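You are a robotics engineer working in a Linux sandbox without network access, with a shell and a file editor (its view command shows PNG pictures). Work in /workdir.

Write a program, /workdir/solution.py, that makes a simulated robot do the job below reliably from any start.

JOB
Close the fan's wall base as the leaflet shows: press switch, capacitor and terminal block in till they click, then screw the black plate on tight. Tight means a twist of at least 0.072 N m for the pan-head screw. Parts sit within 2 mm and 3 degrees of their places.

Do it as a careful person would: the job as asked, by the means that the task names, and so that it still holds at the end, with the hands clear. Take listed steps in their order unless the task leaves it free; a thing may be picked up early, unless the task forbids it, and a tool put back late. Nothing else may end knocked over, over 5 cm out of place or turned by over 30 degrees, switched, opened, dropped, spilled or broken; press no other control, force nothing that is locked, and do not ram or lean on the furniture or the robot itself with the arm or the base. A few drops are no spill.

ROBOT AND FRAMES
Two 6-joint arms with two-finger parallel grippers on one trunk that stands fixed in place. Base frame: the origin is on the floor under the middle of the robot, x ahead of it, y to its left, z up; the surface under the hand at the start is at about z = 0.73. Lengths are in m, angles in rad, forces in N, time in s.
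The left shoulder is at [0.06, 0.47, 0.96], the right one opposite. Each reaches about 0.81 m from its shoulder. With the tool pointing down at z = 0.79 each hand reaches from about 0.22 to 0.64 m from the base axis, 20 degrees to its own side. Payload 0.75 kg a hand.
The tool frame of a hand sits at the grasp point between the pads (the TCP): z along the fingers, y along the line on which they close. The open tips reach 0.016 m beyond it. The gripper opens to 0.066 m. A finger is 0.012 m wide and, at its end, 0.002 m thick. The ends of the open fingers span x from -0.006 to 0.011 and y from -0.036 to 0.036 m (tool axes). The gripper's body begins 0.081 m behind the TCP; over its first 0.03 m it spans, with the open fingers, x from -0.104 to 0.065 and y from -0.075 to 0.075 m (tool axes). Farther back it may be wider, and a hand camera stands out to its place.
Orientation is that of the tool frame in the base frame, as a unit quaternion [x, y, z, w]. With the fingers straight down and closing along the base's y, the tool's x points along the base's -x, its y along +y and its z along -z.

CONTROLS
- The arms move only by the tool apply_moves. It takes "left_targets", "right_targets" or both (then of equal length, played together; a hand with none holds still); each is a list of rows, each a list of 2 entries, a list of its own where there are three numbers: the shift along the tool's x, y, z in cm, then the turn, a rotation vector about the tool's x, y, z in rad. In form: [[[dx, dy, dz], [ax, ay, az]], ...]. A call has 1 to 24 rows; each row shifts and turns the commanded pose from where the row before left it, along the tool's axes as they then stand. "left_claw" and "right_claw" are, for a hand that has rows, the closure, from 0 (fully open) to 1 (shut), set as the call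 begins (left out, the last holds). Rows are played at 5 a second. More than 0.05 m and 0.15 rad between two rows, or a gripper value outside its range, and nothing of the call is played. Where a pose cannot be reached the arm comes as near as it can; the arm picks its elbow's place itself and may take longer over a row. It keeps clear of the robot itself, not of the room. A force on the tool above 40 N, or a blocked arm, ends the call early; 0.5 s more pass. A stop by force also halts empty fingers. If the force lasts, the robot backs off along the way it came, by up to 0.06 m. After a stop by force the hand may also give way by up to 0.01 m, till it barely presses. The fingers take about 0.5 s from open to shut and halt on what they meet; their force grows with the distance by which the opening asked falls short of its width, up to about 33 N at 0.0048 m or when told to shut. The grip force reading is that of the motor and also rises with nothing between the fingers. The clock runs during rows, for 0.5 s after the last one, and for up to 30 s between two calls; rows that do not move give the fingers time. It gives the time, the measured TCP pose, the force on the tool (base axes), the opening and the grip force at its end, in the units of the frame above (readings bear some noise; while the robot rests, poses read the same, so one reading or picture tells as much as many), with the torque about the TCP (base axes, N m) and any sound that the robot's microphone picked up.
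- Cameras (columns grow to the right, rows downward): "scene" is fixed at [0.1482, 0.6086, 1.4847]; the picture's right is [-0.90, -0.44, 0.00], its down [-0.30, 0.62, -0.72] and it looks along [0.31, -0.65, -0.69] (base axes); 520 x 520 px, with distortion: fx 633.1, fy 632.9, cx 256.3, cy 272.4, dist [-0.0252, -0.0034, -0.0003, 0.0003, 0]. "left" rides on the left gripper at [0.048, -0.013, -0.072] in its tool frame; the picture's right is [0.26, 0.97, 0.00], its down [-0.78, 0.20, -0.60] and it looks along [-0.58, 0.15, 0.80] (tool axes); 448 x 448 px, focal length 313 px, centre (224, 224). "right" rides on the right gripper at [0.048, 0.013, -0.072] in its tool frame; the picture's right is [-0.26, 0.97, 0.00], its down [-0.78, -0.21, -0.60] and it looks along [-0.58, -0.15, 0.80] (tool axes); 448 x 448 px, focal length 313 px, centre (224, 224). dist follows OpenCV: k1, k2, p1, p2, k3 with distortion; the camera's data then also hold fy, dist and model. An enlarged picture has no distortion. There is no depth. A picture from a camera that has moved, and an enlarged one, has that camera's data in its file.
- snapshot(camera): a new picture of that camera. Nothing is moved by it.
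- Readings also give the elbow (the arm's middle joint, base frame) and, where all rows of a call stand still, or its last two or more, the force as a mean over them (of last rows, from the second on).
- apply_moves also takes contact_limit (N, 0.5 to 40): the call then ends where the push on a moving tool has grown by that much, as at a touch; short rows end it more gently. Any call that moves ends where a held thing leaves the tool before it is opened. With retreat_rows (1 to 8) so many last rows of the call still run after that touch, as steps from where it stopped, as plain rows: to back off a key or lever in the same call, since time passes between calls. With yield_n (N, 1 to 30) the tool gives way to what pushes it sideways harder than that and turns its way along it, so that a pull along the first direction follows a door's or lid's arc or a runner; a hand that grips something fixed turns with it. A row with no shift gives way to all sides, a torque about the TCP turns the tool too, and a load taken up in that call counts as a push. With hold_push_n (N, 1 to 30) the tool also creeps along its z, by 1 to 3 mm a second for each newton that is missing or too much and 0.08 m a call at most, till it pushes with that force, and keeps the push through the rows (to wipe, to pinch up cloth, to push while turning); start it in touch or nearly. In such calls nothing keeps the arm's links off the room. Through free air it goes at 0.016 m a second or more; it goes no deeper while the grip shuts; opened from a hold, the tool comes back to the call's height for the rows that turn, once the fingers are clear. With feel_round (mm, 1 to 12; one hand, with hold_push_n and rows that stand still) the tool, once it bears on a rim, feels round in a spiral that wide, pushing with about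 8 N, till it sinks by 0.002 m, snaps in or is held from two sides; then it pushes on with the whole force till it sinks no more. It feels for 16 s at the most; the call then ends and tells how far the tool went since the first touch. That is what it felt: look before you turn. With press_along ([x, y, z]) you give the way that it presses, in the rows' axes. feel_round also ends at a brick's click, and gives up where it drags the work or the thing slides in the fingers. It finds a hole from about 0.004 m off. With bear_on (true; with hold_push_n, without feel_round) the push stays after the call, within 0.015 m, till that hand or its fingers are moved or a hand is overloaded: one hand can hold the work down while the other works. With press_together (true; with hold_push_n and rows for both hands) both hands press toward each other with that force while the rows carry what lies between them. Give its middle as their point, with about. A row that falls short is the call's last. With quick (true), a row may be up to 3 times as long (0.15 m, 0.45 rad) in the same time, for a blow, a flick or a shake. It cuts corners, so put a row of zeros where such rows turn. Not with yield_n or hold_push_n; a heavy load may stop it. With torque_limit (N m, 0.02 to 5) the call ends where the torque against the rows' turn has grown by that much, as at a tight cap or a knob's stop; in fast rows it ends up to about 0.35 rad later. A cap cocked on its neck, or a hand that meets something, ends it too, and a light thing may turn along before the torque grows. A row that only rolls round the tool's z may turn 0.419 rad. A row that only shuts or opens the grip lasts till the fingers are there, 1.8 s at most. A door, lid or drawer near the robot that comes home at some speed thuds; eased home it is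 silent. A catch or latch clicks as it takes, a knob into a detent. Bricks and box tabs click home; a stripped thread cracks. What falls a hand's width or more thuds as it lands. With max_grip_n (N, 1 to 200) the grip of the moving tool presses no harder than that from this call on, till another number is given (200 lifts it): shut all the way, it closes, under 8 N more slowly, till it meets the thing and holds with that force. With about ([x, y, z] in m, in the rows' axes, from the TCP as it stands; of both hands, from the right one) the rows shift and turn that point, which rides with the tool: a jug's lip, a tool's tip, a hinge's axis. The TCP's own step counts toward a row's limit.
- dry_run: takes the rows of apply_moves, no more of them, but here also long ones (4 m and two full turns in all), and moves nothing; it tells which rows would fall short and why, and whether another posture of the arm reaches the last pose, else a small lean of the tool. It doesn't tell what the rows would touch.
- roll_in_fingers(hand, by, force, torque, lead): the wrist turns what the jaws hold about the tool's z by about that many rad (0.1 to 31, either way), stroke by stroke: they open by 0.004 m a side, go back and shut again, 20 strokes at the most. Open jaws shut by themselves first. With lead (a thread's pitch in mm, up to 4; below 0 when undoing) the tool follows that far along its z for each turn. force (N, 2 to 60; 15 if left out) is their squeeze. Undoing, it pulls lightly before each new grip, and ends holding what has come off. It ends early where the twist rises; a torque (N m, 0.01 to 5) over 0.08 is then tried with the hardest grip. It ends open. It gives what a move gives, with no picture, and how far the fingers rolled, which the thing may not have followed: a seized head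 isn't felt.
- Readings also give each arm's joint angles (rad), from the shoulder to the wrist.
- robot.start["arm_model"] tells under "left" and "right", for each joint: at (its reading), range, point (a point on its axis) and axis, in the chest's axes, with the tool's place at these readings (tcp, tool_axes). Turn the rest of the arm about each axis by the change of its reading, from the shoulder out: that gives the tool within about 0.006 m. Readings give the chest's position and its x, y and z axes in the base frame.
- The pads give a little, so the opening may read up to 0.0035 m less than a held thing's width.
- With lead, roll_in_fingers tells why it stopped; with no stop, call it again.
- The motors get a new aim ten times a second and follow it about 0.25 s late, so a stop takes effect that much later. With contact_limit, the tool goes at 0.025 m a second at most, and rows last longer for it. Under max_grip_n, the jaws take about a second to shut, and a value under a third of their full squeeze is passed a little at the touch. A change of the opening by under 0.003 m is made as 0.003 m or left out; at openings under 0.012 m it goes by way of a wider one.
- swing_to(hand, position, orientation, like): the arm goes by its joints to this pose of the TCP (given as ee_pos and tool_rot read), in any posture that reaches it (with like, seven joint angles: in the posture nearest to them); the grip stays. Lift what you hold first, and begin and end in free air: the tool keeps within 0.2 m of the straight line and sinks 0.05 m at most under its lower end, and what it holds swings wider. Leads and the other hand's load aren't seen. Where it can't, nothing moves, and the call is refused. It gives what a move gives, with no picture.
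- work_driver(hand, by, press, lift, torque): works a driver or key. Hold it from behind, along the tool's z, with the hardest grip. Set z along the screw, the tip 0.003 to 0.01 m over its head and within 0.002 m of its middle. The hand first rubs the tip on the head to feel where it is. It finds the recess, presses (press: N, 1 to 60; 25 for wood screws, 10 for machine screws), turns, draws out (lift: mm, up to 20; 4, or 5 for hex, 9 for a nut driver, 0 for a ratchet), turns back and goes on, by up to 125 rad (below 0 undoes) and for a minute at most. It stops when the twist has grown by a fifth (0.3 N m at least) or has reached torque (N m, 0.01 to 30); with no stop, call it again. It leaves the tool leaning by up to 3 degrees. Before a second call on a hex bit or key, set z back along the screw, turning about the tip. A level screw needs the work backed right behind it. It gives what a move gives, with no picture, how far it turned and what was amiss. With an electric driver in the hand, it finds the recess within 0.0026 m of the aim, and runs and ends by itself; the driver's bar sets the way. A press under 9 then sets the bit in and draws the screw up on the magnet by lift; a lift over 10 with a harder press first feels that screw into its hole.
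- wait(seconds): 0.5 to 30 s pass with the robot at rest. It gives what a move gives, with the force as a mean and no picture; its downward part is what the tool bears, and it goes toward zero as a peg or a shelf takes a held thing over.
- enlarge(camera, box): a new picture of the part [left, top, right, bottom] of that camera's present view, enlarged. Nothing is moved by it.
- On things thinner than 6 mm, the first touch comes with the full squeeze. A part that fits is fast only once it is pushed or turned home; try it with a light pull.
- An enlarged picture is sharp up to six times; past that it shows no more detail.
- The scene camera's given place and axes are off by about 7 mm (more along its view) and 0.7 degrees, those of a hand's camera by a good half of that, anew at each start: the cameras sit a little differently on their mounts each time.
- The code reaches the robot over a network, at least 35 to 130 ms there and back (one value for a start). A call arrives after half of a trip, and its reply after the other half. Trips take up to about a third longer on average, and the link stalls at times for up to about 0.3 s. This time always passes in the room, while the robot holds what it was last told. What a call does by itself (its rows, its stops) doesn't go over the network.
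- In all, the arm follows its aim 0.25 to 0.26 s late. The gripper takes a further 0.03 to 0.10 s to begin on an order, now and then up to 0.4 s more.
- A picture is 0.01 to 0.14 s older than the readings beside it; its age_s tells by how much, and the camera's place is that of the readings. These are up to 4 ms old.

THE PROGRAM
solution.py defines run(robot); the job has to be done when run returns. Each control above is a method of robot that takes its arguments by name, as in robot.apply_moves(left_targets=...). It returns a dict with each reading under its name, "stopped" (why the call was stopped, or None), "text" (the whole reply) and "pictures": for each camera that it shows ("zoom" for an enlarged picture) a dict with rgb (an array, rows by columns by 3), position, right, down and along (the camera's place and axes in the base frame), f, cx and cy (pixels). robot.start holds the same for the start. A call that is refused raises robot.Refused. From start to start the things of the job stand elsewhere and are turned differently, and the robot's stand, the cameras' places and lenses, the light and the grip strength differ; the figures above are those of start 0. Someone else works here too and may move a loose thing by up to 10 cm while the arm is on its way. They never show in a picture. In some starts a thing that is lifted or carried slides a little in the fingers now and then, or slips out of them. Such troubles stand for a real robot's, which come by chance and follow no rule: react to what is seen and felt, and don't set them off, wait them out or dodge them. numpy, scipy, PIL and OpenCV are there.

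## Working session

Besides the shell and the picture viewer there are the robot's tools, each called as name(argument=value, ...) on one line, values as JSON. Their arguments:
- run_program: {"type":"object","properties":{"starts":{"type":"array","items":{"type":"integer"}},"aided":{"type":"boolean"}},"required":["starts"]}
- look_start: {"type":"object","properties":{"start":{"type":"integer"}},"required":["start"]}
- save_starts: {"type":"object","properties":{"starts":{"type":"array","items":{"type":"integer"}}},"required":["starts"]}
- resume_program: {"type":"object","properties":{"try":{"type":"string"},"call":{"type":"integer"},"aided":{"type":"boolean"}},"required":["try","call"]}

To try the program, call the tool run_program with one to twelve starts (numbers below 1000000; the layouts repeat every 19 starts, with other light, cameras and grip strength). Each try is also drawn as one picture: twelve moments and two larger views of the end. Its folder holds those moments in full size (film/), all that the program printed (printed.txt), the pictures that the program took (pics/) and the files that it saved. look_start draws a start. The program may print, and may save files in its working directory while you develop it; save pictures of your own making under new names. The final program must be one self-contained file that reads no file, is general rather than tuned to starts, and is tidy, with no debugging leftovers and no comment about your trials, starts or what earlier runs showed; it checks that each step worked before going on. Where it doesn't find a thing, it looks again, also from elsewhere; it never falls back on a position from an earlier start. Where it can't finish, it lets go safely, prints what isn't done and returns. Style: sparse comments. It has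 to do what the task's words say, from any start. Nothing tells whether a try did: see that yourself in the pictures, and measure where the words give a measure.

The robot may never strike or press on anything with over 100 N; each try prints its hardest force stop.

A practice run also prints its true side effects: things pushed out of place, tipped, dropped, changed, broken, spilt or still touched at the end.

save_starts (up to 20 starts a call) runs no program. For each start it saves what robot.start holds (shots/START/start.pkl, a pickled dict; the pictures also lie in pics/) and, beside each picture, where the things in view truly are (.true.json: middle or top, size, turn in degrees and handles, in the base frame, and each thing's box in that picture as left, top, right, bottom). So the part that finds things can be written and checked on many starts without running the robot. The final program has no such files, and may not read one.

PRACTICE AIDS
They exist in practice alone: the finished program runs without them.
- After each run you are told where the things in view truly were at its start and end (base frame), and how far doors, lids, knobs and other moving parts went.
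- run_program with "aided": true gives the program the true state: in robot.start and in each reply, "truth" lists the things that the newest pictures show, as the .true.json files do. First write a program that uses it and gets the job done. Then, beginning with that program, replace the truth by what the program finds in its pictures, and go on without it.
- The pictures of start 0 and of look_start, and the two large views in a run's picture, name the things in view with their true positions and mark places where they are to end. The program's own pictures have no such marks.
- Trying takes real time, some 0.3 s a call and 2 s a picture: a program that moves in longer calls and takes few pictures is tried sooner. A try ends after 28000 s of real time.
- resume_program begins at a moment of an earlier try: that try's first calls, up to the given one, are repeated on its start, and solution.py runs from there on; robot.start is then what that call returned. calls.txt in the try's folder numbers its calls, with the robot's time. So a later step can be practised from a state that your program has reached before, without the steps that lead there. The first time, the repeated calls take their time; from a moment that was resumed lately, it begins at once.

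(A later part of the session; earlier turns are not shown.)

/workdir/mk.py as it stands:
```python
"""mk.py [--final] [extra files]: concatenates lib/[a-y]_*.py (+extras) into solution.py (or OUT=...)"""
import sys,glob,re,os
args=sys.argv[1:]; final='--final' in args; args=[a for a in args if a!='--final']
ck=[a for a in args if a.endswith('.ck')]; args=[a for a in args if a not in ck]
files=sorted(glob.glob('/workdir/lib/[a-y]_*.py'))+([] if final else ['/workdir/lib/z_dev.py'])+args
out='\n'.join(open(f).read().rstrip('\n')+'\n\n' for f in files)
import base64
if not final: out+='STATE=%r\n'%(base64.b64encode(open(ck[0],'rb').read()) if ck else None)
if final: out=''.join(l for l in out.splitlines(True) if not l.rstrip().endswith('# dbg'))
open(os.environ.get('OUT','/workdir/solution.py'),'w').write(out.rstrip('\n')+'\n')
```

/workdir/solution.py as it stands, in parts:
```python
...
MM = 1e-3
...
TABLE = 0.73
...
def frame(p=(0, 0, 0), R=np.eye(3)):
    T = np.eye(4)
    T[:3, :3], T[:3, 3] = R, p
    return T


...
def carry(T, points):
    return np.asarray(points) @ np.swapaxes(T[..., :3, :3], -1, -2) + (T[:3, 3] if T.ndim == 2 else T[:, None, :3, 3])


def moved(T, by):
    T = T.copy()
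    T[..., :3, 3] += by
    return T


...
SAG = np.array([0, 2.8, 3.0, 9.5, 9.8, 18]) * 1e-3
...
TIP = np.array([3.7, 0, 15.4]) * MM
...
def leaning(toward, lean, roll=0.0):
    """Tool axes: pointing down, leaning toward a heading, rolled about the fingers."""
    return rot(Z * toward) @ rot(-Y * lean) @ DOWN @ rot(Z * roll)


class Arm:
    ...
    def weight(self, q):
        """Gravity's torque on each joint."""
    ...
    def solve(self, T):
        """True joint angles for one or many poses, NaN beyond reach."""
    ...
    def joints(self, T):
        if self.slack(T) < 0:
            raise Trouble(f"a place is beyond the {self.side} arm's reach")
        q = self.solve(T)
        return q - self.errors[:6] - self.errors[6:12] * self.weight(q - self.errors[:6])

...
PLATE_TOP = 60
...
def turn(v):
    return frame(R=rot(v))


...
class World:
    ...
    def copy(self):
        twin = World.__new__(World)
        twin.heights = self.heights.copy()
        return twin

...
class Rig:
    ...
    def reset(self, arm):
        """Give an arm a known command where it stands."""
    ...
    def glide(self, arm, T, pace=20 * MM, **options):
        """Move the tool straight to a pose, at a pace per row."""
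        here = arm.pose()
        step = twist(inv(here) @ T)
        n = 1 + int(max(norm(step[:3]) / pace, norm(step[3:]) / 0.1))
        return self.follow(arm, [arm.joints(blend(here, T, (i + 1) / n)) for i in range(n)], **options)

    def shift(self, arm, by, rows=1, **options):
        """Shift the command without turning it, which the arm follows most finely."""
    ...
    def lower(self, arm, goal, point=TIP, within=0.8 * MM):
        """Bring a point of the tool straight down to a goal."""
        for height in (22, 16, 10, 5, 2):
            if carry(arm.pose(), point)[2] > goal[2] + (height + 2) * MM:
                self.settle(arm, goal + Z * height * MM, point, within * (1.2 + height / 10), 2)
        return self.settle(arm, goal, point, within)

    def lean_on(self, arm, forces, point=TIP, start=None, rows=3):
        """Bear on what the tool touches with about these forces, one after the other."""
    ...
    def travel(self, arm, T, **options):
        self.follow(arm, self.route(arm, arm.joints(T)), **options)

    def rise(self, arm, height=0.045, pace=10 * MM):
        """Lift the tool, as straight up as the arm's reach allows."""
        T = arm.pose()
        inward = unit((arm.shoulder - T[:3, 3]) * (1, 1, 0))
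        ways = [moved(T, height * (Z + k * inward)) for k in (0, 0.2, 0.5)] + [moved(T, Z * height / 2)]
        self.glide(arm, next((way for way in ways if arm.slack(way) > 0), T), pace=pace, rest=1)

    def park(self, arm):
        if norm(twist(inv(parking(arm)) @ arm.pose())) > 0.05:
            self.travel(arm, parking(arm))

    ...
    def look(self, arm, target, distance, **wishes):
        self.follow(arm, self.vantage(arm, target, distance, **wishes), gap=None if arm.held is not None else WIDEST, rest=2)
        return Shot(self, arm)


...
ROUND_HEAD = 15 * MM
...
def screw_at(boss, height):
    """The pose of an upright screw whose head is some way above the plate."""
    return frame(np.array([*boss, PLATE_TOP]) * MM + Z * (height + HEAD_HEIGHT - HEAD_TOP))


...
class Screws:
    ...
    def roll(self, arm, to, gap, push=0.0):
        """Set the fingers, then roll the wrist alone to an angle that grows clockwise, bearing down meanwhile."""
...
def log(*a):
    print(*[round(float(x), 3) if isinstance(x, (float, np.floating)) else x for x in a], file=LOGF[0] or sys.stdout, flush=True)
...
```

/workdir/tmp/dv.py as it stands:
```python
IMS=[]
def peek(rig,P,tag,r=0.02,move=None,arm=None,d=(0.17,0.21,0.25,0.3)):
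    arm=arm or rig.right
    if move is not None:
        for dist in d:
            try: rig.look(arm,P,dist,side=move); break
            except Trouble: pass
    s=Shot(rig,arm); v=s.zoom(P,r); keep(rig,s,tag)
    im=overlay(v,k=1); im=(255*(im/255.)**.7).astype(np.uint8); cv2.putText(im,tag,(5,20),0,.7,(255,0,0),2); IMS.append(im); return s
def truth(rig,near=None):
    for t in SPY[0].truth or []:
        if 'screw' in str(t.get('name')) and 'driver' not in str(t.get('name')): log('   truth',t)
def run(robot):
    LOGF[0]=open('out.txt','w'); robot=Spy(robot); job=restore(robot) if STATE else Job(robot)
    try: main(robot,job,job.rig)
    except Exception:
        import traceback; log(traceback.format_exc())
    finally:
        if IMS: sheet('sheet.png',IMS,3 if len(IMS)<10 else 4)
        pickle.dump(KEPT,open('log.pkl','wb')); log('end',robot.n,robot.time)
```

```bash
cd /workdir && cat lib/i_plate.py; cat tmp/t29.py
```

```text
# The plate, which the right arm handles. Its frame is the housing's once it is in place.

PLATE_MIDDLE = Z * PLATE_TOP * MM
LEANS = np.arange(-45, 46, 5) * DEG


def plate_edges(view, T):
    return [("dark", silhouette(view, T, LID, 5 * MM * view.scale(carry(T, PLATE_MIDDLE)))[0]), LID_EDGES[1]]


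def far_plate_edges(view, T):
    """The edges of a plate in the housing that the rim does not hide."""
    edge = LID_EDGES[0][1]
    away = (np.cross(Z, edge[:, 3:]) * unit(carry(inv(T), view.pose[:3, 3]) - edge[:, :3])).sum(1) > 0.15
    return [("dark", edge[away]), LID_EDGES[1]]


def fit_plate(views, T, sigmas, widest, edges=plate_edges):
    """Fit the plate, whose spread is given about its middle."""
    lever = np.eye(6)
    lever[:3, 3:] = np.cross(PLATE_MIDDLE, np.eye(3)).T
    return fit(edges, views, T, lever @ np.diag(sigmas) ** 2 @ lever.T, np.geomspace(widest, 0.7 * MM, 8))


def grips_across(spot, across):
    """Tool poses with the fingertips at a spot given in mm, closing along a level direction, at many leans."""
    return np.array([frame(np.array(spot) * MM, leaning(across + np.pi / 2, lean, roll)) @ frame(-TIP)
                     for lean in LEANS for roll in (0, np.pi)])


class Plate:
    def __init__(self, bench):
        self.bench, self.rig, self.arm = bench, bench.rig, bench.rig.right
        self.hold = None

    def spot(self, near):
        """Look for the plate about a place."""
        shot = self.rig.look(self.arm, near, 0.3)
        view = shot.whole()
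        poses = [flat_frame(*near[:2], yaw, near[2] - PLATE_TOP * MM) for yaw in np.arange(0, 360, 5) * DEG]
        guess, score = match_level(view, LID[:1], "dark", poses, PLATE_TOP * MM, 0.12, 3 * MM)
        fits = [fit_plate([view], guess, (0.005, 0.005, 0.003 * k, 0.03 * k, 0.03 * k, 0.05), (5 + 3 * k) * MM) for k in (1, 5)]
        pose, _, share = max(fits, key=lambda result: result[2])
        keep(self.rig, shot, "plate", pose=pose)  # dbg
        log("plate spot", twist(pose), "score %.2f share %.2f" % (score, share))  # dbg
        return pose if share > 0.5 else None

    def locate(self):
        rig, bench = self.rig, self.bench
        places = [carry(rig.board, (x, y, 0.012)) for x, y in ((-0.03, -0.28), (-0.1, -0.22), (0.06, -0.3), (-0.08, -0.38))]
        places += [carry(rig.housing, (x, y, z)) for x, y, z in ((0, 0, 0.064), (0, -0.15, 0.04), (-0.12, -0.05, 0.02), (0.12, -0.05, 0.02))]
        if bench.plate is not None:
            middle = carry(bench.plate, PLATE_MIDDLE)
            bench.plate = None
            bench.chart()
            places.insert(0, np.r_[middle[:2], min(middle[2], rig.world.level(middle + drum(55, (0,))).max() + 3 * MM)])
        for place in places:
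            pose = self.spot(place)
            if pose is not None:
                views = [rig.look(self.arm, carry(pose, PLATE_MIDDLE), 0.24, side=side).whole() for side in ((-0.5, -0.5, 1), (0.3, 0.6, 1))]
                pose, _, share = fit_plate(views, pose, (0.005, 0.005, 0.008, 0.08, 0.08, 0.03), 6 * MM)
                log("plate", twist(pose) * 1000, "share %.2f" % share)  # dbg
                if share > 0.55:
                    bench.plate = pose
                    bench.chart()
                    return
        raise Trouble("the plate is nowhere to be seen")

    def grip_for(self, poses):
        """The grip on the hanger that suits these poses of the plate best, and its width."""
        grips = np.vstack([grips_across((0, 10, 65), across) for across in (0, np.pi / 2)])
        widths = np.repeat([0.03, 0.05], len(grips) // 2)
        slack = np.min([self.arm.slack(moved(pose @ grips, Z * rise)) for pose in poses for rise in (0, 0.07)], 0)
        room = np.min([self.rig.world.rooms(pose @ grips, WIDEST)[1] for pose in poses], 0)
        ease = np.where((slack > 0.03) & (room > 4 * MM), np.minimum(slack, 0.2) + 0.2 * grips[:, 2, 2] ** 2 - 2 * widths, -1)
        return (grips[ease.argmax()], widths[ease.argmax()]) if ease.max() > -1 else None

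    def check_hold(self):
        shot = Shot(self.rig, self.arm)
        view, expected = shot.whole(), shot.tool @ self.hold
        fits = [fit_plate([view], expected, np.array((MM, 2 * MM, MM, 0.05, 0.015, 0.02)) * k, 5 * MM * k) for k in (1, 3)]
        pose, _, share = fits[int(fits[1][2] > fits[0][2] + 0.1)]
        keep(self.rig, shot, "platehold", pose=pose)  # dbg
        log("plate hold", twist(inv(expected) @ pose) * 1000, "share %.2f gap %.1f" % (share, self.arm.gap / MM))  # dbg
        if share < 0.5 or self.arm.gap < 0.025:
            raise Trouble("the plate has slipped")
        self.hold = inv(shot.tool) @ pose
        self.arm.held = carry(self.hold, LID[0][::4, :3])

    def pick(self, grip, width):
        rig, arm, bench = self.rig, self.arm, self.bench
        rig.travel(arm, moved(bench.plate @ grip, Z * 0.05), gap=width + 0.015)
        rig.glide(arm, moved(bench.plate @ grip, Z * 0.018), pace=10 * MM, rest=1)
        pose, _, share = fit_plate([Shot(rig, arm).whole()], bench.plate, (2 * MM, 2 * MM, MM, 0.01, 0.01, 0.015), 4 * MM)
        log("plate pregrasp", twist(inv(bench.plate) @ pose) * 1000, share)  # dbg
        if share < 0.5:
            raise Trouble("the plate is not where it was")
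        rig.lower(arm, carry(pose @ grip, TIP), within=1.2 * MM)
        rig.jaws(arm, 0.0)
        if abs(arm.gap - width) > 4.5 * MM:
            raise Trouble("the fingers did not close on the plate's hanger")
        self.hold, bench.plate = inv(arm.pose()) @ pose, None
        bench.chart()
        rig.rise(arm, 0.07)
        self.check_hold()

    def let_go(self):
        rig, arm = self.rig, self.arm
        self.forget()
        rig.jaws(arm, arm.gap + 0.015)
        rig.rise(arm)

    def put_down(self, yaw):
        """Lay the plate on the free end of the board."""
        rig, arm = self.rig, self.arm
        tool = rig.board @ flat_frame(0, -0.3, yaw, (BOARD_TOP - BOSS_TOP) * MM) @ inv(self.hold)
        rig.travel(arm, moved(tool, Z * 0.04))
        rig.glide(arm, tool, pace=6 * MM, free=False)
        self.let_go()

    def get_free(self):
        """After a mishap: lay the plate down if it is still held, else note where it was lost."""
        if self.hold is None:
            return
        if self.arm.gap > 0.02:
            self.rig.rise(self.arm, 0.03)
            self.put_down(yaw_of(inv(self.rig.board) @ self.arm.pose() @ self.hold))
        self.forget()

    def forget(self):
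        if self.hold is not None:
            self.bench.plate, self.hold, self.arm.held = self.arm.pose() @ self.hold, None, None

    def lay_on(self):
        rig, arm, bench = self.rig, self.arm, self.bench
        bench.find_housing(arm)
        self.locate()
        grip = self.grip_for([bench.plate, rig.housing])
        if grip is None:
            raise Trouble("the plate cannot be gripped where it lies")
        self.pick(*grip)
        rig.travel(arm, moved(rig.housing, Z * 0.04) @ inv(self.hold))
        self.check_hold()
        for _ in range(4):
            rig.glide(arm, moved(rig.housing, Z * 0.02) @ inv(self.hold))
            rig.glide(arm, moved(rig.housing, Z * 0.012) @ inv(self.hold), pace=4 * MM, rest=1)
            off = twist(inv(rig.housing) @ arm.pose() @ self.hold)
            log("plate hover", off * 1000)  # dbg
            if abs(off[5]) < 0.007 and norm(off[3:5]) < 0.015:
                break
        middle, seated = carry(self.hold, PLATE_MIDDLE), arm.joints(rig.housing @ inv(self.hold))
        rig.lower(arm, carry(rig.housing, PLATE_MIDDLE + Z * 4 * MM), middle, 0.6 * MM)
        log("plate low", twist(inv(rig.housing) @ arm.pose() @ self.hold) * 1000)  # dbg
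        rig.lean_on(arm, np.outer((2, 5), -Z), middle, seated, 2)
        log("plate lean", twist(inv(rig.housing) @ arm.pose() @ self.hold) * 1000)  # dbg
        for sideways in (2, 3.5):
            if carry(arm.pose(), middle)[2] > TABLE + (PLATE_TOP + 1.5) * MM:
                rig.wiggle(arm, 4, middle, seated, sideways)
                log("plate wiggle", twist(inv(rig.housing) @ arm.pose() @ self.hold) * 1000)  # dbg
        rig.lean_on(arm, -Z * 2, middle)
        self.let_go()
        self.check_seat()

    def check_seat(self):
        """See from three sides that the plate lies down inside the rim."""
        rig, bench = self.rig, self.bench
        views, sights = [], []
        rig.unsettle(2 * MM, 0.01, MM)
        for side in ((-1, 0, 1), (0.6, -0.7, 1), (0.4, 0.8, 1)):
            shot = rig.look(self.arm, carry(rig.housing, PLATE_MIDDLE), 0.24, side=side, avoid=sights)
            views.append(shot.whole())
            sights.append(views[-1].pose[:3, 2])
            seen = rig.register(shot, lambda view, T: CLOSED_EDGES[:1])
            views[-1].pose = inv(rig.housing) @ views[-1].pose
            keep_view(views[-1], "seat", LID_EDGES[0][1][:, :3])  # dbg
        pose, _, share = fit_plate(views, np.eye(4), (2 * MM, 2 * MM, 3 * MM, 0.05, 0.05, 0.02), 4 * MM, far_plate_edges)
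        heights = carry(pose, LID_EDGES[0][1][:, :3])[:, 2] / MM - PLATE_TOP
        log("plate seat", twist(pose) * 1000, "share %.2f heights %.1f %.1f" % (share, heights.min(), heights.max()), [t for t in SPY[0].truth or [] if 'plate' in t['name'] or 'housing' in t['name']])  # dbg
        if share < 0.5 or heights.max() > 2.5:
            raise Trouble("the plate does not lie inside the rim")
        bench.plate, bench.closed = None, True
        bench.chart()
import json,glob,numpy as np
for s in range(19):
    T={}
    for f in glob.glob(f'/workdir/shots/{s}/pics/*.true.json'):
        d=json.load(open(f)); d=d if isinstance(d,list) else d.get('things',d)
        for t in d: T[(t['name'],tuple(t['centre']))]=t
    b=[t for t in T.values() if 'board' in t['name']][0]['centre']
    o=[]
    for (n,c),t in sorted(T.items()):
        if any(k in n for k in('plate','switch','capac','terminal','head screw')):
            o.append('%s(%d,%d,%d y%d t%d)'%({'b':'PL','r':'sw','t':'te'}.get(n[0],'ca' if 'capac' in n else 's'),(c[0]-b[0])*1000,(c[1]-b[1])*1000-15,(c[2]-.73)*1000,t['yaw'],t['tilt']))
    print(s,b[:2],' '.join(o))
```

```bash
cd /workdir && ls -la runs/*/log*.pkl | awk '$5>9000000 {printf "%s:%dM ", $9, $5/1e6}' | sed 's|runs/||g'; echo; cat tmp/ds.py; cat tmp/recal.py | head -30; python tmp/t29.py
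```

```text
006_start1/log.pkl:61M 006_start7/log.pkl:61M 008_start12/log.pkl:13M 010_start12/log.pkl:33M 011_start0/log.pkl:38M 011_start12/log.pkl:38M 011_start2/log.pkl:38M 018_start12/log.pkl:35M 018_start2/log.pkl:35M 019_start12/log.pkl:10M 020_start12/log.pkl:25M 021_start12/log.pkl:35M 022_start12/log.pkl:35M 030_start12/log.pkl:10M 031_start12/log.pkl:9M 033_start12/log.pkl:10M 036_start0/log02.pkl:13M 036_start0/log03.pkl:9M 036_start11/log.pkl:45M 036_start11/log04.pkl:15M 036_start11/log07.pkl:18M 036_start12/log.pkl:33M 036_start12/log03.pkl:73M 036_start12/log04.pkl:9M 036_start12/log07.pkl:43M 036_start4/log.pkl:163M 036_start4/log02.pkl:42M 036_start4/log03.pkl:49M 036_start4/log05.pkl:26M 036_start4/log07.pkl:10M 039_start4/log.pkl:22M 042_start4/log.pkl:13M 044_start4/log.pkl:15M 049_start4/log.pkl:10M 
import sys; sys.path.insert(0,'tmp')
import S; from S import *
S.log=lambda *a:None
class R: pass
E=open_housing_edges(); top=E[E[:,2]>.05]; V=[]
def add(views,H):
    T,info,share=fit(lambda v,T:[('light',top)],views,H,spread_of(.0006,.003),np.array([1.5,1,.7,.5,.4,.3])*MM)
    if share>.8:
        for v in views: v.pose=inv(T)@v.pose; v.tones={}; V.append(v)
for st in (1,7):
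    L=pickle.load(open(f'/workdir/runs/006_start{st}/log.pkl','rb')); r=R(); r.start=pickle.load(open(f'/workdir/shots/{st}/start.pkl','rb'))
    rig=Rig(r)
    for a in rig.arms: rig.find_lens(a,[(r.start['pictures'][a.side],a.gap)])
    for i,e in enumerate(L):
        a=rig.left if e['hand']=='left' else rig.right; a.read(e['read']); s=Shot(r,a); s.add(e['pic'])
        for z in e['zooms']: s.add(z)
        if rig.register(s,lambda v,T:[('light',top)]): add(s.views,rig.housing)
print(len(V)); pickle.dump(V,open('tmp/hv.pkl','wb'))
from meas import *
class R: pass
def recal(run,board=None):
    st=int(run.split('start')[1]); L=pickle.load(open(f'/workdir/runs/{run}/log.pkl','rb')); r=R(); r.start=pickle.load(open(f'/workdir/shots/{st}/start.pkl','rb'))
    rig=Rig(r); E=open_housing_edges(); shots=[]
    for a in rig.arms: rig.find_lens(a,[(r.start['pictures'][a.side],a.gap)])
    for d in L:
        a=rig.left if d['side']=='left' else rig.right; a.q=d['q']; a.gap=d['gap']; s=Shot(r,a)
        for p in d['views']: s.add(p)
        if d['tag']=='cal': rig.register(s,lambda v,T:[('light',E)])
        elif d['tag']=='parts': rig.register(s,board_edges,BOARD)
        shots.append(s)
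    print(rig.places*1000,'\n',rig.left.errors*1000,'\n',rig.right.errors*1000)
    for d,s in zip(L,shots):
        s.place(s.arm.pose(s.q))
        d['tool']=s.tool; d['places']=rig.places
        for p,v in zip(d['views'],s.views): p['pose']=v.pose
    pickle.dump(L,open(f'/workdir/runs/{run}/log.pkl','wb'))
if __name__=='__main__':
    for r in sys.argv[1:]: recal(r)
0 [0.513, -0.058] PL(-32,-261,18 y176 t0) s(-101,297,3 y-167 t78) s(10,368,13 y-135 t77) s(29,280,13 y-41 t77) s(86,243,13 y2 t77) ca(-49,159,16 y-152 t90) sw(79,171,26 y-18 t90) te(77,356,17 y-136 t90)
1 [0.463, -0.058] PL(-63,-302,18 y130 t0) s(21,188,12 y144 t78) s(30,301,12 y90 t78) s(98,228,3 y155 t78) s(100,256,8 y8 t119) ca(13,360,16 y98 t90) sw(68,157,26 y178 t90) te(-105,130,14 y-63 t107)
2 [0.513, -0.208] PL(-89,-252,18 y-4 t4) s(-103,295,7 y179 t43) s(-11,355,12 y-54 t78) s(24,244,12 y66 t78) s(49,229,12 y-102 t78) ca(57,270,21 y-90 t0) sw(96,207,26 y20 t90) te(31,351,17 y-69 t90)
3 [0.463, -0.108] PL(-56,-330,18 y-153 t0) s(-111,131,3 y-18 t78) s(-89,154,12 y-156 t78) s(22,310,12 y-67 t78) s(99,239,3 y26 t78) ca(11,377,16 y158 t90) sw(99,178,26 y0 t107) te(68,288,17 y-61 t90)
4 [0.463, -0.158] PL(-10,-336,18 y-105 t0) s(-107,133,3 y-27 t78) s(-56,162,12 y-69 t78) s(57,387,12 y-113 t78) s(89,383,12 y70 t78) ca(86,321,16 y-123 t90) sw(72,195,31 y-117 t4) te(5,361,17 y-166 t90)
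5 [0.513, -0.108] PL(-56,-314,18 y-162 t0) s(-100,209,4 y39 t77) s(112,371,3 y-21 t78) ca(41,294,16 y31 t90) sw(39,216,26 y70 t90) te(94,327,17 y77 t90)
6 [0.463, -0.058] PL(0,-310,18 y-90 t0) s(-106,158,3 y162 t78) s(71,149,12 y3 t78) s(100,155,3 y73 t78) s(113,292,3 y-160 t78) ca(-56,155,16 y-23 t90) sw(5,222,29 y-127 t21) te(10,378,17 y47 t90)
7 [0.463, -0.058] PL(-41,-315,18 y-124 t0) s(-113,234,3 y-4 t78) s(5,385,12 y-59 t78) s(89,324,12 y84 t78) s(109,272,3 y79 t78) ca(59,236,16 y-27 t90) sw(96,173,26 y12 t90) te(57,350,20 y-90 t0)
8 [0.463, -0.108] PL(14,-336,18 y-83 t0) s(-101,121,3 y-142 t78) s(102,375,3 y35 t78) s(111,231,4 y53 t77) s(118,307,3 y-96 t78) ca(5,376,16 y-130 t90) sw(118,174,17 y5 t90) te(57,350,20 y-90 t0)
9 [0.463, -0.108] PL(0,-310,18 y-90 t0) s(-104,325,8 y137 t180) s(-63,171,12 y150 t78) s(-16,355,12 y157 t78) s(24,267,12 y133 t78) ca(99,260,15 y52 t107) sw(54,207,31 y-113 t4) te(56,334,17 y-111 t90)
10 [0.463, -0.058] PL(-45,-241,18 y-176 t0) s(-106,258,3 y144 t78) s(29,291,12 y-43 t78) s(82,338,12 y-147 t78) s(83,388,12 y-136 t78) ca(-55,155,16 y179 t90) sw(25,212,26 y92 t90) te(0,162,17 y94 t90)
11 [0.513, -0.058] PL(0,-310,18 y-90 t0) s(20,335,13 y-178 t77) s(23,385,13 y-19 t77) s(36,237,13 y150 t77) s(111,171,3 y-113 t78) ca(61,296,16 y91 t90) sw(54,190,31 y-90 t0) te(69,388,17 y-134 t90)
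12 [0.563, -0.058] PL(0,-310,18 y-90 t0) s(-84,149,12 y-168 t78) s(-32,166,12 y-171 t78) s(67,350,12 y-28 t78) s(98,133,8 y21 t30) ca(88,280,16 y73 t90) sw(36,197,31 y50 t9) te(-9,384,17 y9 t90)
13 [0.463, -0.108] PL(0,-310,18 y-90 t0) s(-111,222,3 y166 t78) s(-7,162,12 y-86 t78) s(46,236,12 y51 t78) s(59,151,12 y-127 t78) ca(9,363,16 y1 t90) sw(107,199,22 y0 t81) te(81,342,17 y100 t90)
14 [0.463, -0.108] PL(0,-310,18 y-90 t0) s(69,152,12 y18 t78) s(91,137,12 y47 t78) s(103,189,3 y-85 t78) s(105,234,3 y22 t78) ca(108,298,11 y-81 t65) sw(59,259,26 y141 t90) te(12,355,17 y175 t90)
15 [0.463, -0.158] PL(0,-310,18 y-90 t0) s(-67,157,13 y83 t77) s(-4,167,13 y-52 t77) s(45,389,13 y-5 t77) s(116,338,3 y110 t78) ca(91,274,16 y28 t90) sw(68,231,26 y-122 t90) te(19,328,17 y-83 t90)
16 [0.513, -0.058] PL(-41,-307,18 y-69 t0) s(30,292,12 y117 t78) s(40,386,12 y-15 t78) s(62,155,12 y1 t78) s(111,273,3 y44 t78) ca(100,204,14 y-43 t76) sw(-5,171,26 y-135 t90) te(62,333,17 y-104 t90)
17 [0.513, -0.058] PL(-29,-293,18 y-179 t0) s(-111,209,3 y87 t78) s(30,346,13 y12 t77) s(65,310,13 y-173 t77) s(101,232,3 y-25 t78) ca(83,279,16 y-161 t90) sw(54,190,31 y-90 t0) te(57,350,20 y-90 t0)
18 [0.463, -0.158] PL(-42,-285,18 y154 t0) s(20,364,12 y0 t78) s(22,226,12 y2 t78) s(88,131,12 y107 t78) s(101,179,8 y-17 t180) ca(31,293,16 y-139 t90) sw(26,164,26 y122 t90) te(108,273,12 y86 t116)
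```

```bash
cd /workdir && for s in 0 4 11 12; do echo == $s; grep -a "^drag\|^gap\|  short\|  then\|^off work\|=== \(DONE\|FAIL\)\|TROUBLE" runs/036_start$s/out.txt | cut -c1-150 | head -44; done
```

```text
== 0
=== DONE 0 calibrating cpu 4 plate [481, -304, 748] y176 t0; block [593, 128, 756] y-18 t90; capacitor [463, 116, 746] y-152 t90; block [591, 313, 747
off workplace [104.97 -84.88   0.     0.     0.     2.12]
drag 0.4 0.0
gap 0.002
  short [ 16.58  -8.51   1.46   2.58 -13.4  -32.31]
  then [ 11.32  -7.66   1.78   4.17 -14.42 -46.79]
  short [ -6.97  -2.17  -0.68  -9.24  15.29 -14.29]
  then [ -5.66  -2.09  -1.24 -15.88  22.04  -8.46]
  short [ 18.61 -17.3    0.56 -23.93   1.82 -41.83]
  then [ 16.33 -11.95   1.35 -20.23  -6.21 -57.12]
off workplace [ 16.75 -12.37   0.     0.     0.   -68.16]
=== DONE 1 bringing the board near cpu 1 plate [374, -230, 748] y172 t0; block [519, 193, 756] y-15 t90; capacitor [387, 191, 746] y-157 t90; block [5
=== DONE 2 finding the parts cpu 7 plate [374, -230, 748] y172 t0; block [519, 193, 756] y-15 t90; capacitor [387, 191, 746] y-157 t90; block [531, 37
=== DONE 3 pressing in the switch cpu 5 plate [374, -230, 748] y172 t0; block [428, 90, 763] y86 t0; capacitor [387, 191, 746] y-157 t90; block [531, 
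=== DONE 4 pressing in the capacitor cpu 4 plate [374, -230, 748] y172 t0; block [429, 89, 763] y86 t0; capacitor [425, 35, 772] y85 t1; block [531, 3
=== DONE 5 pressing in the terminal block cpu 6 plate [374, -230, 748] y172 t0; block [428, 90, 763] y86 t0; capacitor [424, 36, 772] y85 t1; block [4
TROUBLE laying the plate on : the plate does not lie inside the rim call 406
TROUBLE laying the plate on : the housing is nowhere to be seen call 439
TROUBLE laying the plate on : the housing is nowhere to be seen call 472
TROUBLE laying the plate on : the housing is nowhere to be seen call 506
TROUBLE laying the plate on : the housing is nowhere to be seen call 539
=== FAILED 6 laying the plate on cpu 19 plate [424, 35, 799] y-94 t1; block [428, 90, 763] y86 t0; capacitor [424, 36, 772] y85 t1; block [420, -18, 7
== 4
=== DONE 0 calibrating cpu 4 plate [453, -480, 748] y-105 t0; block [535, 52, 761] y-117 t4; capacitor [549, 179, 746] y-123 t90; block [469, 218, 747
off workplace [  61.95 -185.41    0.      0.      0.      1.91]
drag 0.4 0.0
gap 0.002
  short [ 14.92  -6.54   2.45   6.18 -13.   -41.64]
  then [  3.22  -4.63   1.01   7.53  -6.83 -31.94]
  short [-16.62  -1.32  -2.14 -18.91  33.99   3.06]
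  then [ -1.03   1.97  -1.73 -11.44  24.92  13.44]
  short [ 18.75 -21.68  -2.37 -29.32   0.32 -38.37]
  then [ 11.39  -6.49  -1.87 -21.25  -7.36 -46.87]
off workplace [  9.51  -7.4    0.     0.     0.   -63.83]
=== DONE 1 bringing the board near cpu 1 plate [382, -302, 748] y-108 t0; block [557, 21, 747] y-96 t90; capacitor [516, 350, 746] y-126 t90; block [4
=== DONE 2 finding the parts cpu 23 plate [382, -302, 748] y-108 t0; block [557, 21, 747] y-96 t90; capacitor [516, 350, 746] y-126 t90; block [439, 3
TROUBLE pressing in the switch : the switch is nowhere to be seen call 251
=== DONE 3 pressing in the switch cpu 32 plate [381, -301, 748] y-108 t0; block [414, 97, 763] y176 t0; capacitor [515, 351, 746] y-126 t90; block [43
=== DONE 4 pressing in the capacitor cpu 2 plate [381, -301, 748] y-108 t0; block [413, 97, 763] y176 t0; capacitor [410, 42, 772] y85 t0; block [437,
TROUBLE pressing in the terminal block : the terminal block is nowhere to be seen call 512
=== DONE 5 pressing in the terminal block cpu 21 plate [381, -300, 748] y-108 t0; block [413, 97, 763] y176 t0; capacitor [409, 42, 772] y85 t0; block
=== DONE 6 laying the plate on cpu 2 plate [409, 36, 796] y-94 t0; block [413, 97, 763] y176 t0; capacitor [409, 42, 772] y85 t0; block [406, -11, 771
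=== DONE 7 putting in screw 1 cpu 4 plate [409, 36, 796] y-94 t0; block [413, 97, 763] y176 t0; capacitor [409, 42, 772] y85 t0; block [406, -11, 771]
=== DONE 8 putting in screw 2 cpu 3 plate [409, 33, 796] y-93 t0; block [412, 94, 763] y177 t0; capacitor [410, 39, 772] y86 t0; block [407, -14, 771]
TROUBLE putting in screw 3 : the fingers did not close on the screw call 771
TROUBLE putting in screw 3 : the screw is nowhere to be seen call 854
TROUBLE putting in screw 3 : a move was stopped: stopped in row 4 (left hand): the held thing left the tool; the commanded pose is now the measured on
TROUBLE putting in screw 3 : the screw does not stand in its hole call 1155
TROUBLE putting in screw 3 : the screw cannot be gripped where it lies call 1243
=== FAILED 9 putting in screw 3 cpu 62 plate [409, 34, 796] y-93 t0; block [412, 94, 763] y177 t0; capacitor [409, 39, 772] y86 t0; block [407, -15, 7
== 11
=== DONE 0 calibrating cpu 4 plate [513, -353, 748] y-90 t0; block [568, 147, 761] y-90 t0; capacitor [575, 253, 746] y91 t90; block [583, 346, 747] y
off workplace [115.5  -80.02   0.     0.     0.     6.02]
drag 0.398 5.0
gap 0.002
  short [ 16.94 -10.03   0.89   9.51  -9.59 -40.16]
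  then [ 16.69 -11.41   0.82   6.97 -10.92 -59.49]
  short [ -8.61  -7.5   -1.75 -19.51  21.73 -17.6 ]
  then [ -3.05  -0.55  -1.77 -16.14  20.11 -11.17]
  short [ 16.69 -21.9   -1.32 -25.69   3.7  -43.31]
  then [ 15.91 -10.8   -0.81 -16.58  -6.98 -62.7 ]
off workplace [ 14.52 -11.7    0.     0.     0.   -82.05]
=== DONE 1 bringing the board near cpu 1 plate [388, -284, 748] y-95 t0; block [485, 209, 761] y-95 t0; capacitor [503, 314, 746] y86 t90; block [520,
=== DONE 2 finding the parts cpu 4 plate [388, -284, 748] y-95 t0; block [485, 209, 761] y-95 t0; capacitor [503, 314, 746] y86 t90; block [520, 406, 
=== DONE 3 pressing in the switch cpu 2 plate [387, -283, 748] y-95 t0; block [417, 87, 763] y175 t0; capacitor [502, 315, 746] y86 t90; block [519, 4
TROUBLE pressing in the capacitor : a move was stopped: stopped in row 3 (left hand): the force on the tool passed its limit at 41 N (the readings are
=== DONE 4 pressing in the capacitor cpu 11 plate [387, -282, 748] y-95 t0; block [417, 88, 763] y175 t0; capacitor [412, 34, 772] y85 t0; block [519,
=== DONE 5 pressing in the terminal block cpu 7 plate [387, -282, 748] y-95 t0; block [417, 88, 763] y175 t0; capacitor [412, 34, 772] y85 t0; block [
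=== DONE 6 laying the plate on cpu 2 plate [412, 28, 796] y-95 t0; block [417, 88, 763] y175 t0; capacitor [412, 34, 772] y85 t0; block [407, -20, 771
=== DONE 7 putting in screw 1 cpu 7 plate [411, 28, 796] y-95 t0; block [417, 88, 763] y175 t0; capacitor [412, 34, 772] y85 t0; block [407, -20, 771]
=== DONE 8 putting in screw 2 cpu 2 plate [415, 28, 798] y-97 t3; block [417, 88, 763] y175 t0; capacitor [413, 34, 772] y86 t0; block [408, -20, 771]
TROUBLE putting in screw 3 : a hole in the plate cannot be seen call 733
TROUBLE putting in screw 3 : the right camera cannot be brought to look call 768
TROUBLE putting in screw 3 : the right camera cannot be brought to look call 808
TROUBLE putting in screw 3 : the right camera cannot be brought to look call 845
TROUBLE putting in screw 3 : a hole in the plate cannot be seen call 929
=== FAILED 9 putting in screw 3 cpu 24 plate [415, 28, 798] y-97 t3; block [418, 88, 763] y175 t0; capacitor [413, 34, 772] y86 t0; block [408, -20, 7
== 12
=== DONE 0 calibrating cpu 4 plate [563, -353, 748] y-90 t0; block [599, 154, 761] y50 t9; capacitor [651, 237, 746] y73 t90; block [553, 341, 747] y9
off workplace [153.87 -87.22   0.     0.     0.    -9.82]
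drag 0.387 15.0
gap 0.002
  short [ 18.01 -10.15   2.04   4.67  -9.81 -33.88]
  then [  3.06  -4.9    1.15   0.99  -5.95 -41.02]
  short [-14.83   1.87  -1.51  -9.09  26.62   1.31]
  then [-15.29   2.44  -2.64 -13.49  42.04  17.21]
  short [ 14.76 -19.03  -0.84 -16.88  10.04 -32.98]
  then [ 15.72 -13.36  -0.46 -23.01   1.07 -49.59]
off workplace [ 14.37 -14.77   0.     0.     0.   -61.94]
=== DONE 1 bringing the board near cpu 1 plate [408, -282, 748] y-93 t0; block [461, 231, 755] y64 t45; capacitor [526, 303, 746] y70 t90; block [433,
=== DONE 2 finding the parts cpu 4 plate [408, -282, 748] y-93 t0; block [461, 231, 755] y64 t45; capacitor [526, 303, 746] y70 t90; block [433, 411, 
TROUBLE pressing in the switch : the switch is nowhere to be seen call 160
TROUBLE pressing in the switch : the switch is nowhere to be seen call 238
=== DONE 3 pressing in the switch cpu 51 plate [408, -282, 748] y-93 t0; block [425, 89, 763] y177 t0; capacitor [525, 303, 746] y70 t90; block [433, 
=== DONE 4 pressing in the capacitor cpu 6 plate [408, -282, 748] y-93 t0; block [425, 90, 763] y177 t0; capacitor [423, 35, 772] y87 t2; block [433, 
=== DONE 5 pressing in the terminal block cpu 5 plate [408, -282, 748] y-93 t0; block [425, 90, 763] y177 t0; capacitor [422, 35, 772] y86 t2; block [
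=== DONE 6 laying the plate on cpu 2 plate [422, 29, 796] y-93 t0; block [425, 90, 763] y177 t0; capacitor [422, 35, 772] y86 t2; block [419, -19, 771
TROUBLE putting in screw 1 : the screw does not go into its hole call 805
TROUBLE putting in screw 1 : a place is beyond the left arm's reach call 840
=== DONE 7 putting in screw 1 cpu 21 plate [422, 29, 796] y-93 t0; block [425, 90, 763] y177 t0; capacitor [422, 35, 772] y86 t2; block [419, -19, 771
TROUBLE putting in screw 2 : the screw cannot be gripped where it lies call 985
TROUBLE putting in screw 2 : the screw cannot be gripped where it lies call 1003
TROUBLE putting in screw 2 : the screw cannot be gripped where it lies call 1021
TROUBLE putting in screw 2 : the screw cannot be gripped where it lies call 1039
TROUBLE putting in screw 2 : the screw cannot be gripped where it lies call 1057
=== FAILED 8 putting in screw 2 cpu 19 plate [422, 29, 796] y-93 t0; block [425, 90, 763] y177 t0; capacitor [422, 35, 772] y86 t2; block [419, -19, 7
```

```bash
cd /workdir && for s in 11 4; do echo == $s; awk '/=== STEP 7/,/=== STEP 9/' runs/036_start$s/out.txt | grep -av "^register\|^blobs\|^notice\|^===\|^check\|^locate\|^grounded" | cut -c1-150 | head -64; done
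```

```text
== 11
  [506 apply_moves t=897] stops so far: 1, the hardest at 41 N
  [508 apply_moves t=901] stops so far: 1, the hardest at 41 N
  [510 apply_moves t=907] stops so far: 1, the hardest at 41 N
  [511 apply_moves t=908] stops so far: 1, the hardest at 41 N
plan screw direct -1.00 chosen 0.12 here 0.24 last 0.99 lean 16 [0.5  0.3  0.74 1.36 0.   0.  ]
  [513 apply_moves t=913] stops so far: 1, the hardest at 41 N
  [514 apply_moves t=914] stops so far: 1, the hardest at 41 N
pregrasp [-0.19  0.04 -0.47] share 0.94
  [516 apply_moves t=916] stops so far: 1, the hardest at 41 N
  [517 apply_moves t=917] stops so far: 1, the hardest at 41 N
  [518 apply_moves t=919] stops so far: 1, the hardest at 41 N
  [519 apply_moves t=920] stops so far: 1, the hardest at 41 N
  [520 apply_moves t=921] stops so far: 1, the hardest at 41 N
  [521 apply_moves t=922] stops so far: 1, the hardest at 41 N
  [522 apply_moves t=923] stops so far: 1, the hardest at 41 N
  [523 apply_moves t=924] stops so far: 1, the hardest at 41 N
grip 14.9 of 16.0 [-1.43  0.53 -0.11]
  [524 apply_moves t=926] stops so far: 1, the hardest at 41 N
hold [ 0.07  0.49 -0.45] [-0.06 -0.02  1.34] share 0.78 gap 14.9
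  [526 apply_moves t=930] stops so far: 1, the hardest at 41 N
  [527 apply_moves t=932] stops so far: 1, the hardest at 41 N
hold [-0.28  0.34  0.63] [-0.13  0.01  0.07] share 0.83 gap 14.9
bring slack 0.45 ends 3.4 rest 36.5
  [529 apply_moves t=933] stops so far: 1, the hardest at 41 N
  [530 apply_moves t=935] stops so far: 1, the hardest at 41 N
  [531 apply_moves t=936] stops so far: 1, the hardest at 41 N
  [532 apply_moves t=937] stops so far: 1, the hardest at 41 N
  [533 apply_moves t=938] stops so far: 1, the hardest at 41 N
  [534 apply_moves t=940] stops so far: 1, the hardest at 41 N
  [535 apply_moves t=944] stops so far: 1, the hardest at 41 N
  [537 apply_moves t=949] stops so far: 1, the hardest at 41 N
  [539 apply_moves t=954] stops so far: 1, the hardest at 41 N
  [540 apply_moves t=956] stops so far: 1, the hardest at 41 N
plan screw direct 0.96 chosen 0.96 here 1.00 last 0.99 lean 38 None
  [542 apply_moves t=961] stops so far: 1, the hardest at 41 N
  [543 apply_moves t=962] stops so far: 1, the hardest at 41 N
pregrasp [ 0.4  -2.04  0.21] share 0.82
  [545 apply_moves t=964] stops so far: 1, the hardest at 41 N
  [546 apply_moves t=965] stops so far: 1, the hardest at 41 N
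  [547 apply_moves t=966] stops so far: 1, the hardest at 41 N
  [548 apply_moves t=968] stops so far: 1, the hardest at 41 N
  [549 apply_moves t=969] stops so far: 1, the hardest at 41 N
  [550 apply_moves t=970] stops so far: 1, the hardest at 41 N
  [551 apply_moves t=971] stops so far: 1, the hardest at 41 N
grip 7.6 of 9.0 [0.07 1.06 0.75]
  [552 apply_moves t=973] stops so far: 1, the hardest at 41 N
hold doubtful 0.35
hold [-0.08  7.23 -0.01] [ 2.54 -1.78 -3.9 ] share 0.63 gap 7.6
  [554 apply_moves t=978] stops so far: 1, the hardest at 41 N
  [555 apply_moves t=979] stops so far: 1, the hardest at 41 N
hold [-0.16  1.3  -0.12] [-0.66 -0.07  1.08] share 0.63 gap 7.6
bring slack 0.25 ends 0.2 rest 25.2
  [557 apply_moves t=984] stops so far: 1, the hardest at 41 N
hole [2.55 0.92 0.14] [ 0.82  0.3  -0.49] score 0.35 share 0.71
  [559 apply_moves t=990] stops so far: 1, the hardest at 41 N
  [560 apply_moves t=993] stops so far: 1, the hardest at 41 N
hole [-0.02  2.85  0.2 ] [ 0.43  0.74 -0.51] score 0.32 share 0.58
  [562 apply_moves t=998] stops so far: 1, the hardest at 41 N
  [563 apply_moves t=1002] stops so far: 1, the hardest at 41 N
hole [-2.58  3.07  0.07] [-0.13  0.75 -0.64] score 0.35 share 0.52
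  [565 apply_moves t=1008] stops so far: 1, the hardest at 41 N
  [566 apply_moves t=1012] stops so far: 1, the hardest at 41 N
hole [2.86 2.98 0.18] [ 0.73  0.6  -0.33] score 0.32 share 0.71
side [-2.28 -0.02 -0.04] believed [-0.2  -0.93  6.27] [ 0.01 -0.11  0.99] share 0.74
== 4
plan screw direct 0.95 chosen 0.95 here 1.00 last 0.99 lean 28 None
pregrasp [ 0.29 -0.72  0.24] share 0.84
grip 7.7 of 9.0 [ 0.05 -0.57  0.18]
hold [-0.43 -0.47  0.95] [ 0.41  0.2  -0.57] share 0.94 gap 7.7
hold [-0.42 -0.04  0.71] [-0.02 -0.15  0.08] share 0.89 gap 7.7
bring slack 0.32 ends 3.9 rest 23.1
hole [-0.64  1.46  0.06] [ 0.16  0.85 -0.5 ] score 0.56 share 0.92
hole [-1.46  1.52 -0.02] [-0.43  0.74 -0.51] score 0.53 share 1.00
side [0.89 1.72 7.65] believed [0.63 1.08 7.08] [-0.02 -0.01  1.  ] share 0.50
in [ 2.71 -1.53  0.08] [ 2.71 -1.14  0.24] [-0.04  0.04  1.  ] share 0.68
hole [-0.89  1.01  0.28] [-0.16  0.93 -0.34] score 0.60 share 0.83
hole [-1.2   0.47  0.08] [-0.6   0.5  -0.63] score 0.26 share 0.92
side [0.82 2.95 7.71] believed [0.61 2.09 7.79] [0.02 0.   1.  ] share 0.66
in [ 1.51  0.07 -3.87] [ 0.76 -0.18 -4.26] [-0.14 -0.05  0.99] share 0.53
stands [ 1.23  0.61 -0.81] [0.   0.02 1.  ] share 0.51
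plan screw direct 0.97 chosen 0.97 here 1.00 last 0.99 lean 37 None
pregrasp [-0.78 -0.55  0.36] share 0.72
grip 7.8 of 9.0 [ 0.95 -0.38  0.52]
hold [-0.24 -2.22 -0.38] [ 0.47 -0.19 -1.67] share 0.75 gap 7.8
hold [0.03 4.   0.19] [-0.82  0.12  2.02] share 0.86 gap 7.8
bring slack 0.38 ends 5.4 rest 29.2
hole [-0.42 -1.37  0.06] [ 0.81  0.29 -0.5 ] score 0.49 share 1.00
hole [-0.06 -0.88 -0.04] [ 0.44  0.75 -0.5 ] score 0.46 share 0.83
side [-1.27  1.25  4.47] believed [-1.79  0.02  3.16] [-0.11 -0.04  0.99] share 0.52
in [-0.31 -0.61 -2.94] [ 0.5  -1.18 -3.31] [-0.04 -0.08  1.  ] share 0.43
stands [-0.07 -0.43 -0.38] [ 0.04 -0.07  1.  ] share 0.42
```

```bash
cd /workdir && cat > tmp/x50.py <<'EOF'
def main(robot, job, rig):
    S = job.screws; arm = rig.right; boss = (-22, -98)
    def lag(): return (arm.command - arm.q + SAG * arm.weight(arm.q)) * 1000
    def measure(tag):
        out = []; d = arm.drift.copy()
        for by in ((.007, .007, .012), (-.007, -.007, -.012)):
            rig.shift(arm, np.array(by), 3, rest=1); out.append(lag())
        arm.drift = d
        log(tag.ljust(14), 'centre', np.round((out[0] + out[1]) / 2), 'half', np.round((out[0] - out[1]) / 2), 'drift', np.round(d * 1000))
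    pose = rig.housing @ screw_at(boss, 0)
    tool = frame(carry(pose, (-.003, 0.022, 0.002)), leaning(1.5, 0))
    tool = tool @ turn(Z * (0 - arm.solve(tool)[5]))
    rig.park(rig.left)
    hover = moved(tool, Z * (TIP[2] + 0.013))
    rig.travel(arm, moved(tool, Z * 0.055), gap=ROUND_HEAD); measure('travel')
    rig.glide(arm, hover, pace=8 * MM, rest=1); measure('glide')
    measure('again')
    S.roll(arm, 0.5, ROUND_HEAD); measure('roll')
    S.roll(arm, -2, ROUND_HEAD); measure('roll')
    S.roll(arm, 0, ROUND_HEAD); measure('roll')
    tips = Z * TIP[2]; level = np.r_[carry(arm.pose(), tips)[:2], TABLE + PLATE_TOP * MM]
    rig.lower(arm, level + Z * 4 * MM, tips); measure('lower')
    rig.lean_on(arm, -Z * 5, tips, arm.joints(moved(arm.pose(), level - carry(arm.pose(), tips)))); log(lag())
    rig.lean_on(arm, Z * 0.5, tips); log(lag()); rig.shift(arm, Z * .008, 3); measure('lean')
    rig.reset(arm); measure('reset')
    for k in range(4):
        rig.rise(arm); rig.look(arm, carry(rig.housing, Z * .06), .2, side=((-.5, -.5, 1), (.4, -.6, 1))[k % 2], roll=k); measure(' away')
        rig.travel(arm, moved(tool, Z * 0.055), gap=ROUND_HEAD); rig.glide(arm, hover, pace=8 * MM, rest=1); log('  miss', (arm.pose() - hover)[:3, 3] * 1000); measure('back')
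    rig.reset(arm); measure('reset')
EOF
python mk.py tmp/dv.py tmp/x50.py runs/036_start4/s09.ck && python chk.py solution.py | tail -3; echo built
```

```text
built
```

resume_program(try="036_start4", call=751, aided=true)

```text
start 4: the program ran to its end; ended at 1535 s after 69 calls; force stops 0; side effects: wb plate is still touched; picture: runs/050_start4/film.png
truly, at the start (base frame, m): black hanger plate middle [0.453, -0.48, 0.748], turned -105.0 degrees; rotary switch block middle [0.535, 0.052, 0.761], turned -117.0 degrees; plug-in capacitor middle [0.549, 0.179, 0.746], turned -123.0 degrees; terminal block middle [0.469, 0.218, 0.747], turned -166.0 degrees; pan-head screw middle [0.407, 0.019, 0.742], turned -69.0 degrees; pan-head screw middle [0.356, -0.01, 0.733], turned -27.0 degrees; pan-head screw middle [0.552, 0.24, 0.742], turned 70.0 degrees; pan-head screw middle [0.521, 0.244, 0.742], turned -113.0 degrees; green screwdriver middle [0.401, 0.147, 0.754], turned -90.0 degrees; open base housing middle [0.463, -0.154, 0.769], turned -90.0 degrees; cradle board middle [0.463, -0.158, 0.749], turned -90.0 degrees; wall base leaflet middle [0.688, -0.142, 0.863], turned -87.0 degrees
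truly, at the end (base frame, m): black hanger plate middle [0.409, 0.033, 0.796], turned -93.0 degrees; pan-head screw middle [0.363, 0.2, 0.742], turned -72.0 degrees; pan-head screw middle [0.288, 0.014, 0.733], turned -168.0 degrees; pan-head screw middle [0.382, -0.063, 0.792], turned 30.0 degrees; open base housing middle [0.409, 0.023, 0.769], turned -93.0 degrees; cradle board middle [0.408, 0.021, 0.749], turned -93.0 degrees; green screwdriver middle [0.364, 0.329, 0.754], turned -93.0 degrees; wall base leaflet middle [0.688, -0.142, 0.863], turned -87.0 degrees; blue shorts middle [0.702, 0.233, 0.762], its own corners (two of the hem, then the upper outer ends) [[0.754, 0.224, 0.731], [0.749, 0.341, 0.731], [0.641, 0.356, 0.733], [0.614, 0.206, 0.733]], the middle of its top edge [0.685, 0.311, 0.731], 18% lying open
```

```bash
cd /workdir; grep -v "^register\|^blobs\|^head\|^settle" runs/050_start4/out.txt | cut -c1-200 | head -70
```

```text
travel         centre [-3. -1.  4.  4. -2. -2.] half [-2. 13. -8.  2.  3. -3.] drift [-6. -2.  3.  1. -0. -3.]
glide          centre [ -6.  -2.  14.   1. -10.  -1.] half [-1. 11. -9. -1.  1. -1.] drift [ -2.  -7.  16.   1. -10.   2.]
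again          centre [ -6.  -2.  15.   1. -10.  -2.] half [-1. 10. -9. -0.  2. -2.] drift [ -2.  -7.  16.   1. -10.   2.]
roll           centre [-3.  3.  9.  1. -8.  4.] half [ -1.  11. -13.   0.   4.  -2.] drift [ -2.  -7.  16.   1. -10.   2.]
roll           centre [-3. -0.  9. -0. -7. -9.] half [ -1.  11. -10.   0.   3.  -4.] drift [ -2.  -7.  16.   1. -10.   2.]
roll           centre [ -4.  -1.  16.  -1. -10.   5.] half [ -2.  10. -10.   0.   2.  -1.] drift [ -2.  -7.  16.   1. -10.   2.]
lower          centre [ -3.  -6.  18.  -0. -12.   4.] half [-2. 11. -8.  0.  3. -2.] drift [ -2.  -3.  16.   0. -10.   4.]
[-2.08 20.21 31.23  0.54 -4.6   0.54]
[-2.5  -8.39 13.26  0.02 -7.81  0.65]
lean           centre [-4. -5. 11. -0. -7. -2.] half [-1. 12. -7. -0.  2. -2.] drift [ -2.  -4.  15.   0. -10.   4.]
reset          centre [-1. -1.  5.  1. -3. -2.] half [-1. 13. -8.  0.  1. -2.] drift [0. 0. 0. 0. 0. 0.]
 away          centre [  0. -11.   2.  -0.  -2.  -0.] half [ -4.   1. -10.   4.   3.  -8.] drift [-0.  0.  1. -0. -1.  1.]
  miss [ 0.    0.24 -0.83]
back           centre [ 4.  5.  2. -1.  0.  0.] half [ -1.  10. -10.  -0.   3.  -2.] drift [ 1. -3.  6. -1. -3.  4.]
 away          centre [ -3. -13.   0.   1.  -1.   2.] half [  1.   2. -11.  -3.   2.   7.] drift [ 0. -1.  0. -1.  1.  5.]
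  miss [-1.45 -1.21 -1.67]
back           centre [-4.  5.  2.  3.  1. -3.] half [ -2.   9. -11.   1.   2.  -3.] drift [-1. -1.  1.  0.  1. -2.]
 away          centre [ -5. -11.  -1.   3.   1.  -0.] half [-1.  1. -8. -2.  2.  5.] drift [-0. -3.  6. 10. -3. -6.]
  miss [-1.03  1.14 -0.12]
back           centre [ 3.  2.  3. -5. -2.  5.] half [ -1.  11. -12.   0.   5.  -3.] drift [ 0. -4.  4. -2. -1.  1.]
 away          centre [ -1.   4. -10.   3.   5.   9.] half [  2.  16. -12.   3.   4.   7.] drift [ 1.  0. -5.  2.  4.  6.]
  miss [ 0.66 -1.25  0.12]
back           centre [-3.  5. -1.  1. -0.  1.] half [ -2.  11. -14.   0.   4.  -2.] drift [ 0. -2.  3.  2. -3.  4.]
reset          centre [-1. -1. 10.  1. -6. -2.] half [ -1.  10. -10.   0.  -0.  -2.] drift [0. 0. 0. 0. 0. 0.]
end 69 1534.6
```

```bash
cd /workdir && ls runs/050_start4/film/ | tr '\n' ' '; python -c "
import cv2
im=cv2.imread('runs/050_start4/film.png'); print(im.shape); h=im.shape[0]; cv2.imwrite('tmp/out.png', im[int(h*.55):])"
```

```text
00_1386s.png 01_1386s.png 02_1386s.png 03_1460s.png 04_1460s.png 05_1460s.png 06_1460s.png 07_1460s.png 08_1460s.png 09_1535s.png 10_1535s.png 11_1535s.png (1000, 1280, 3)
```

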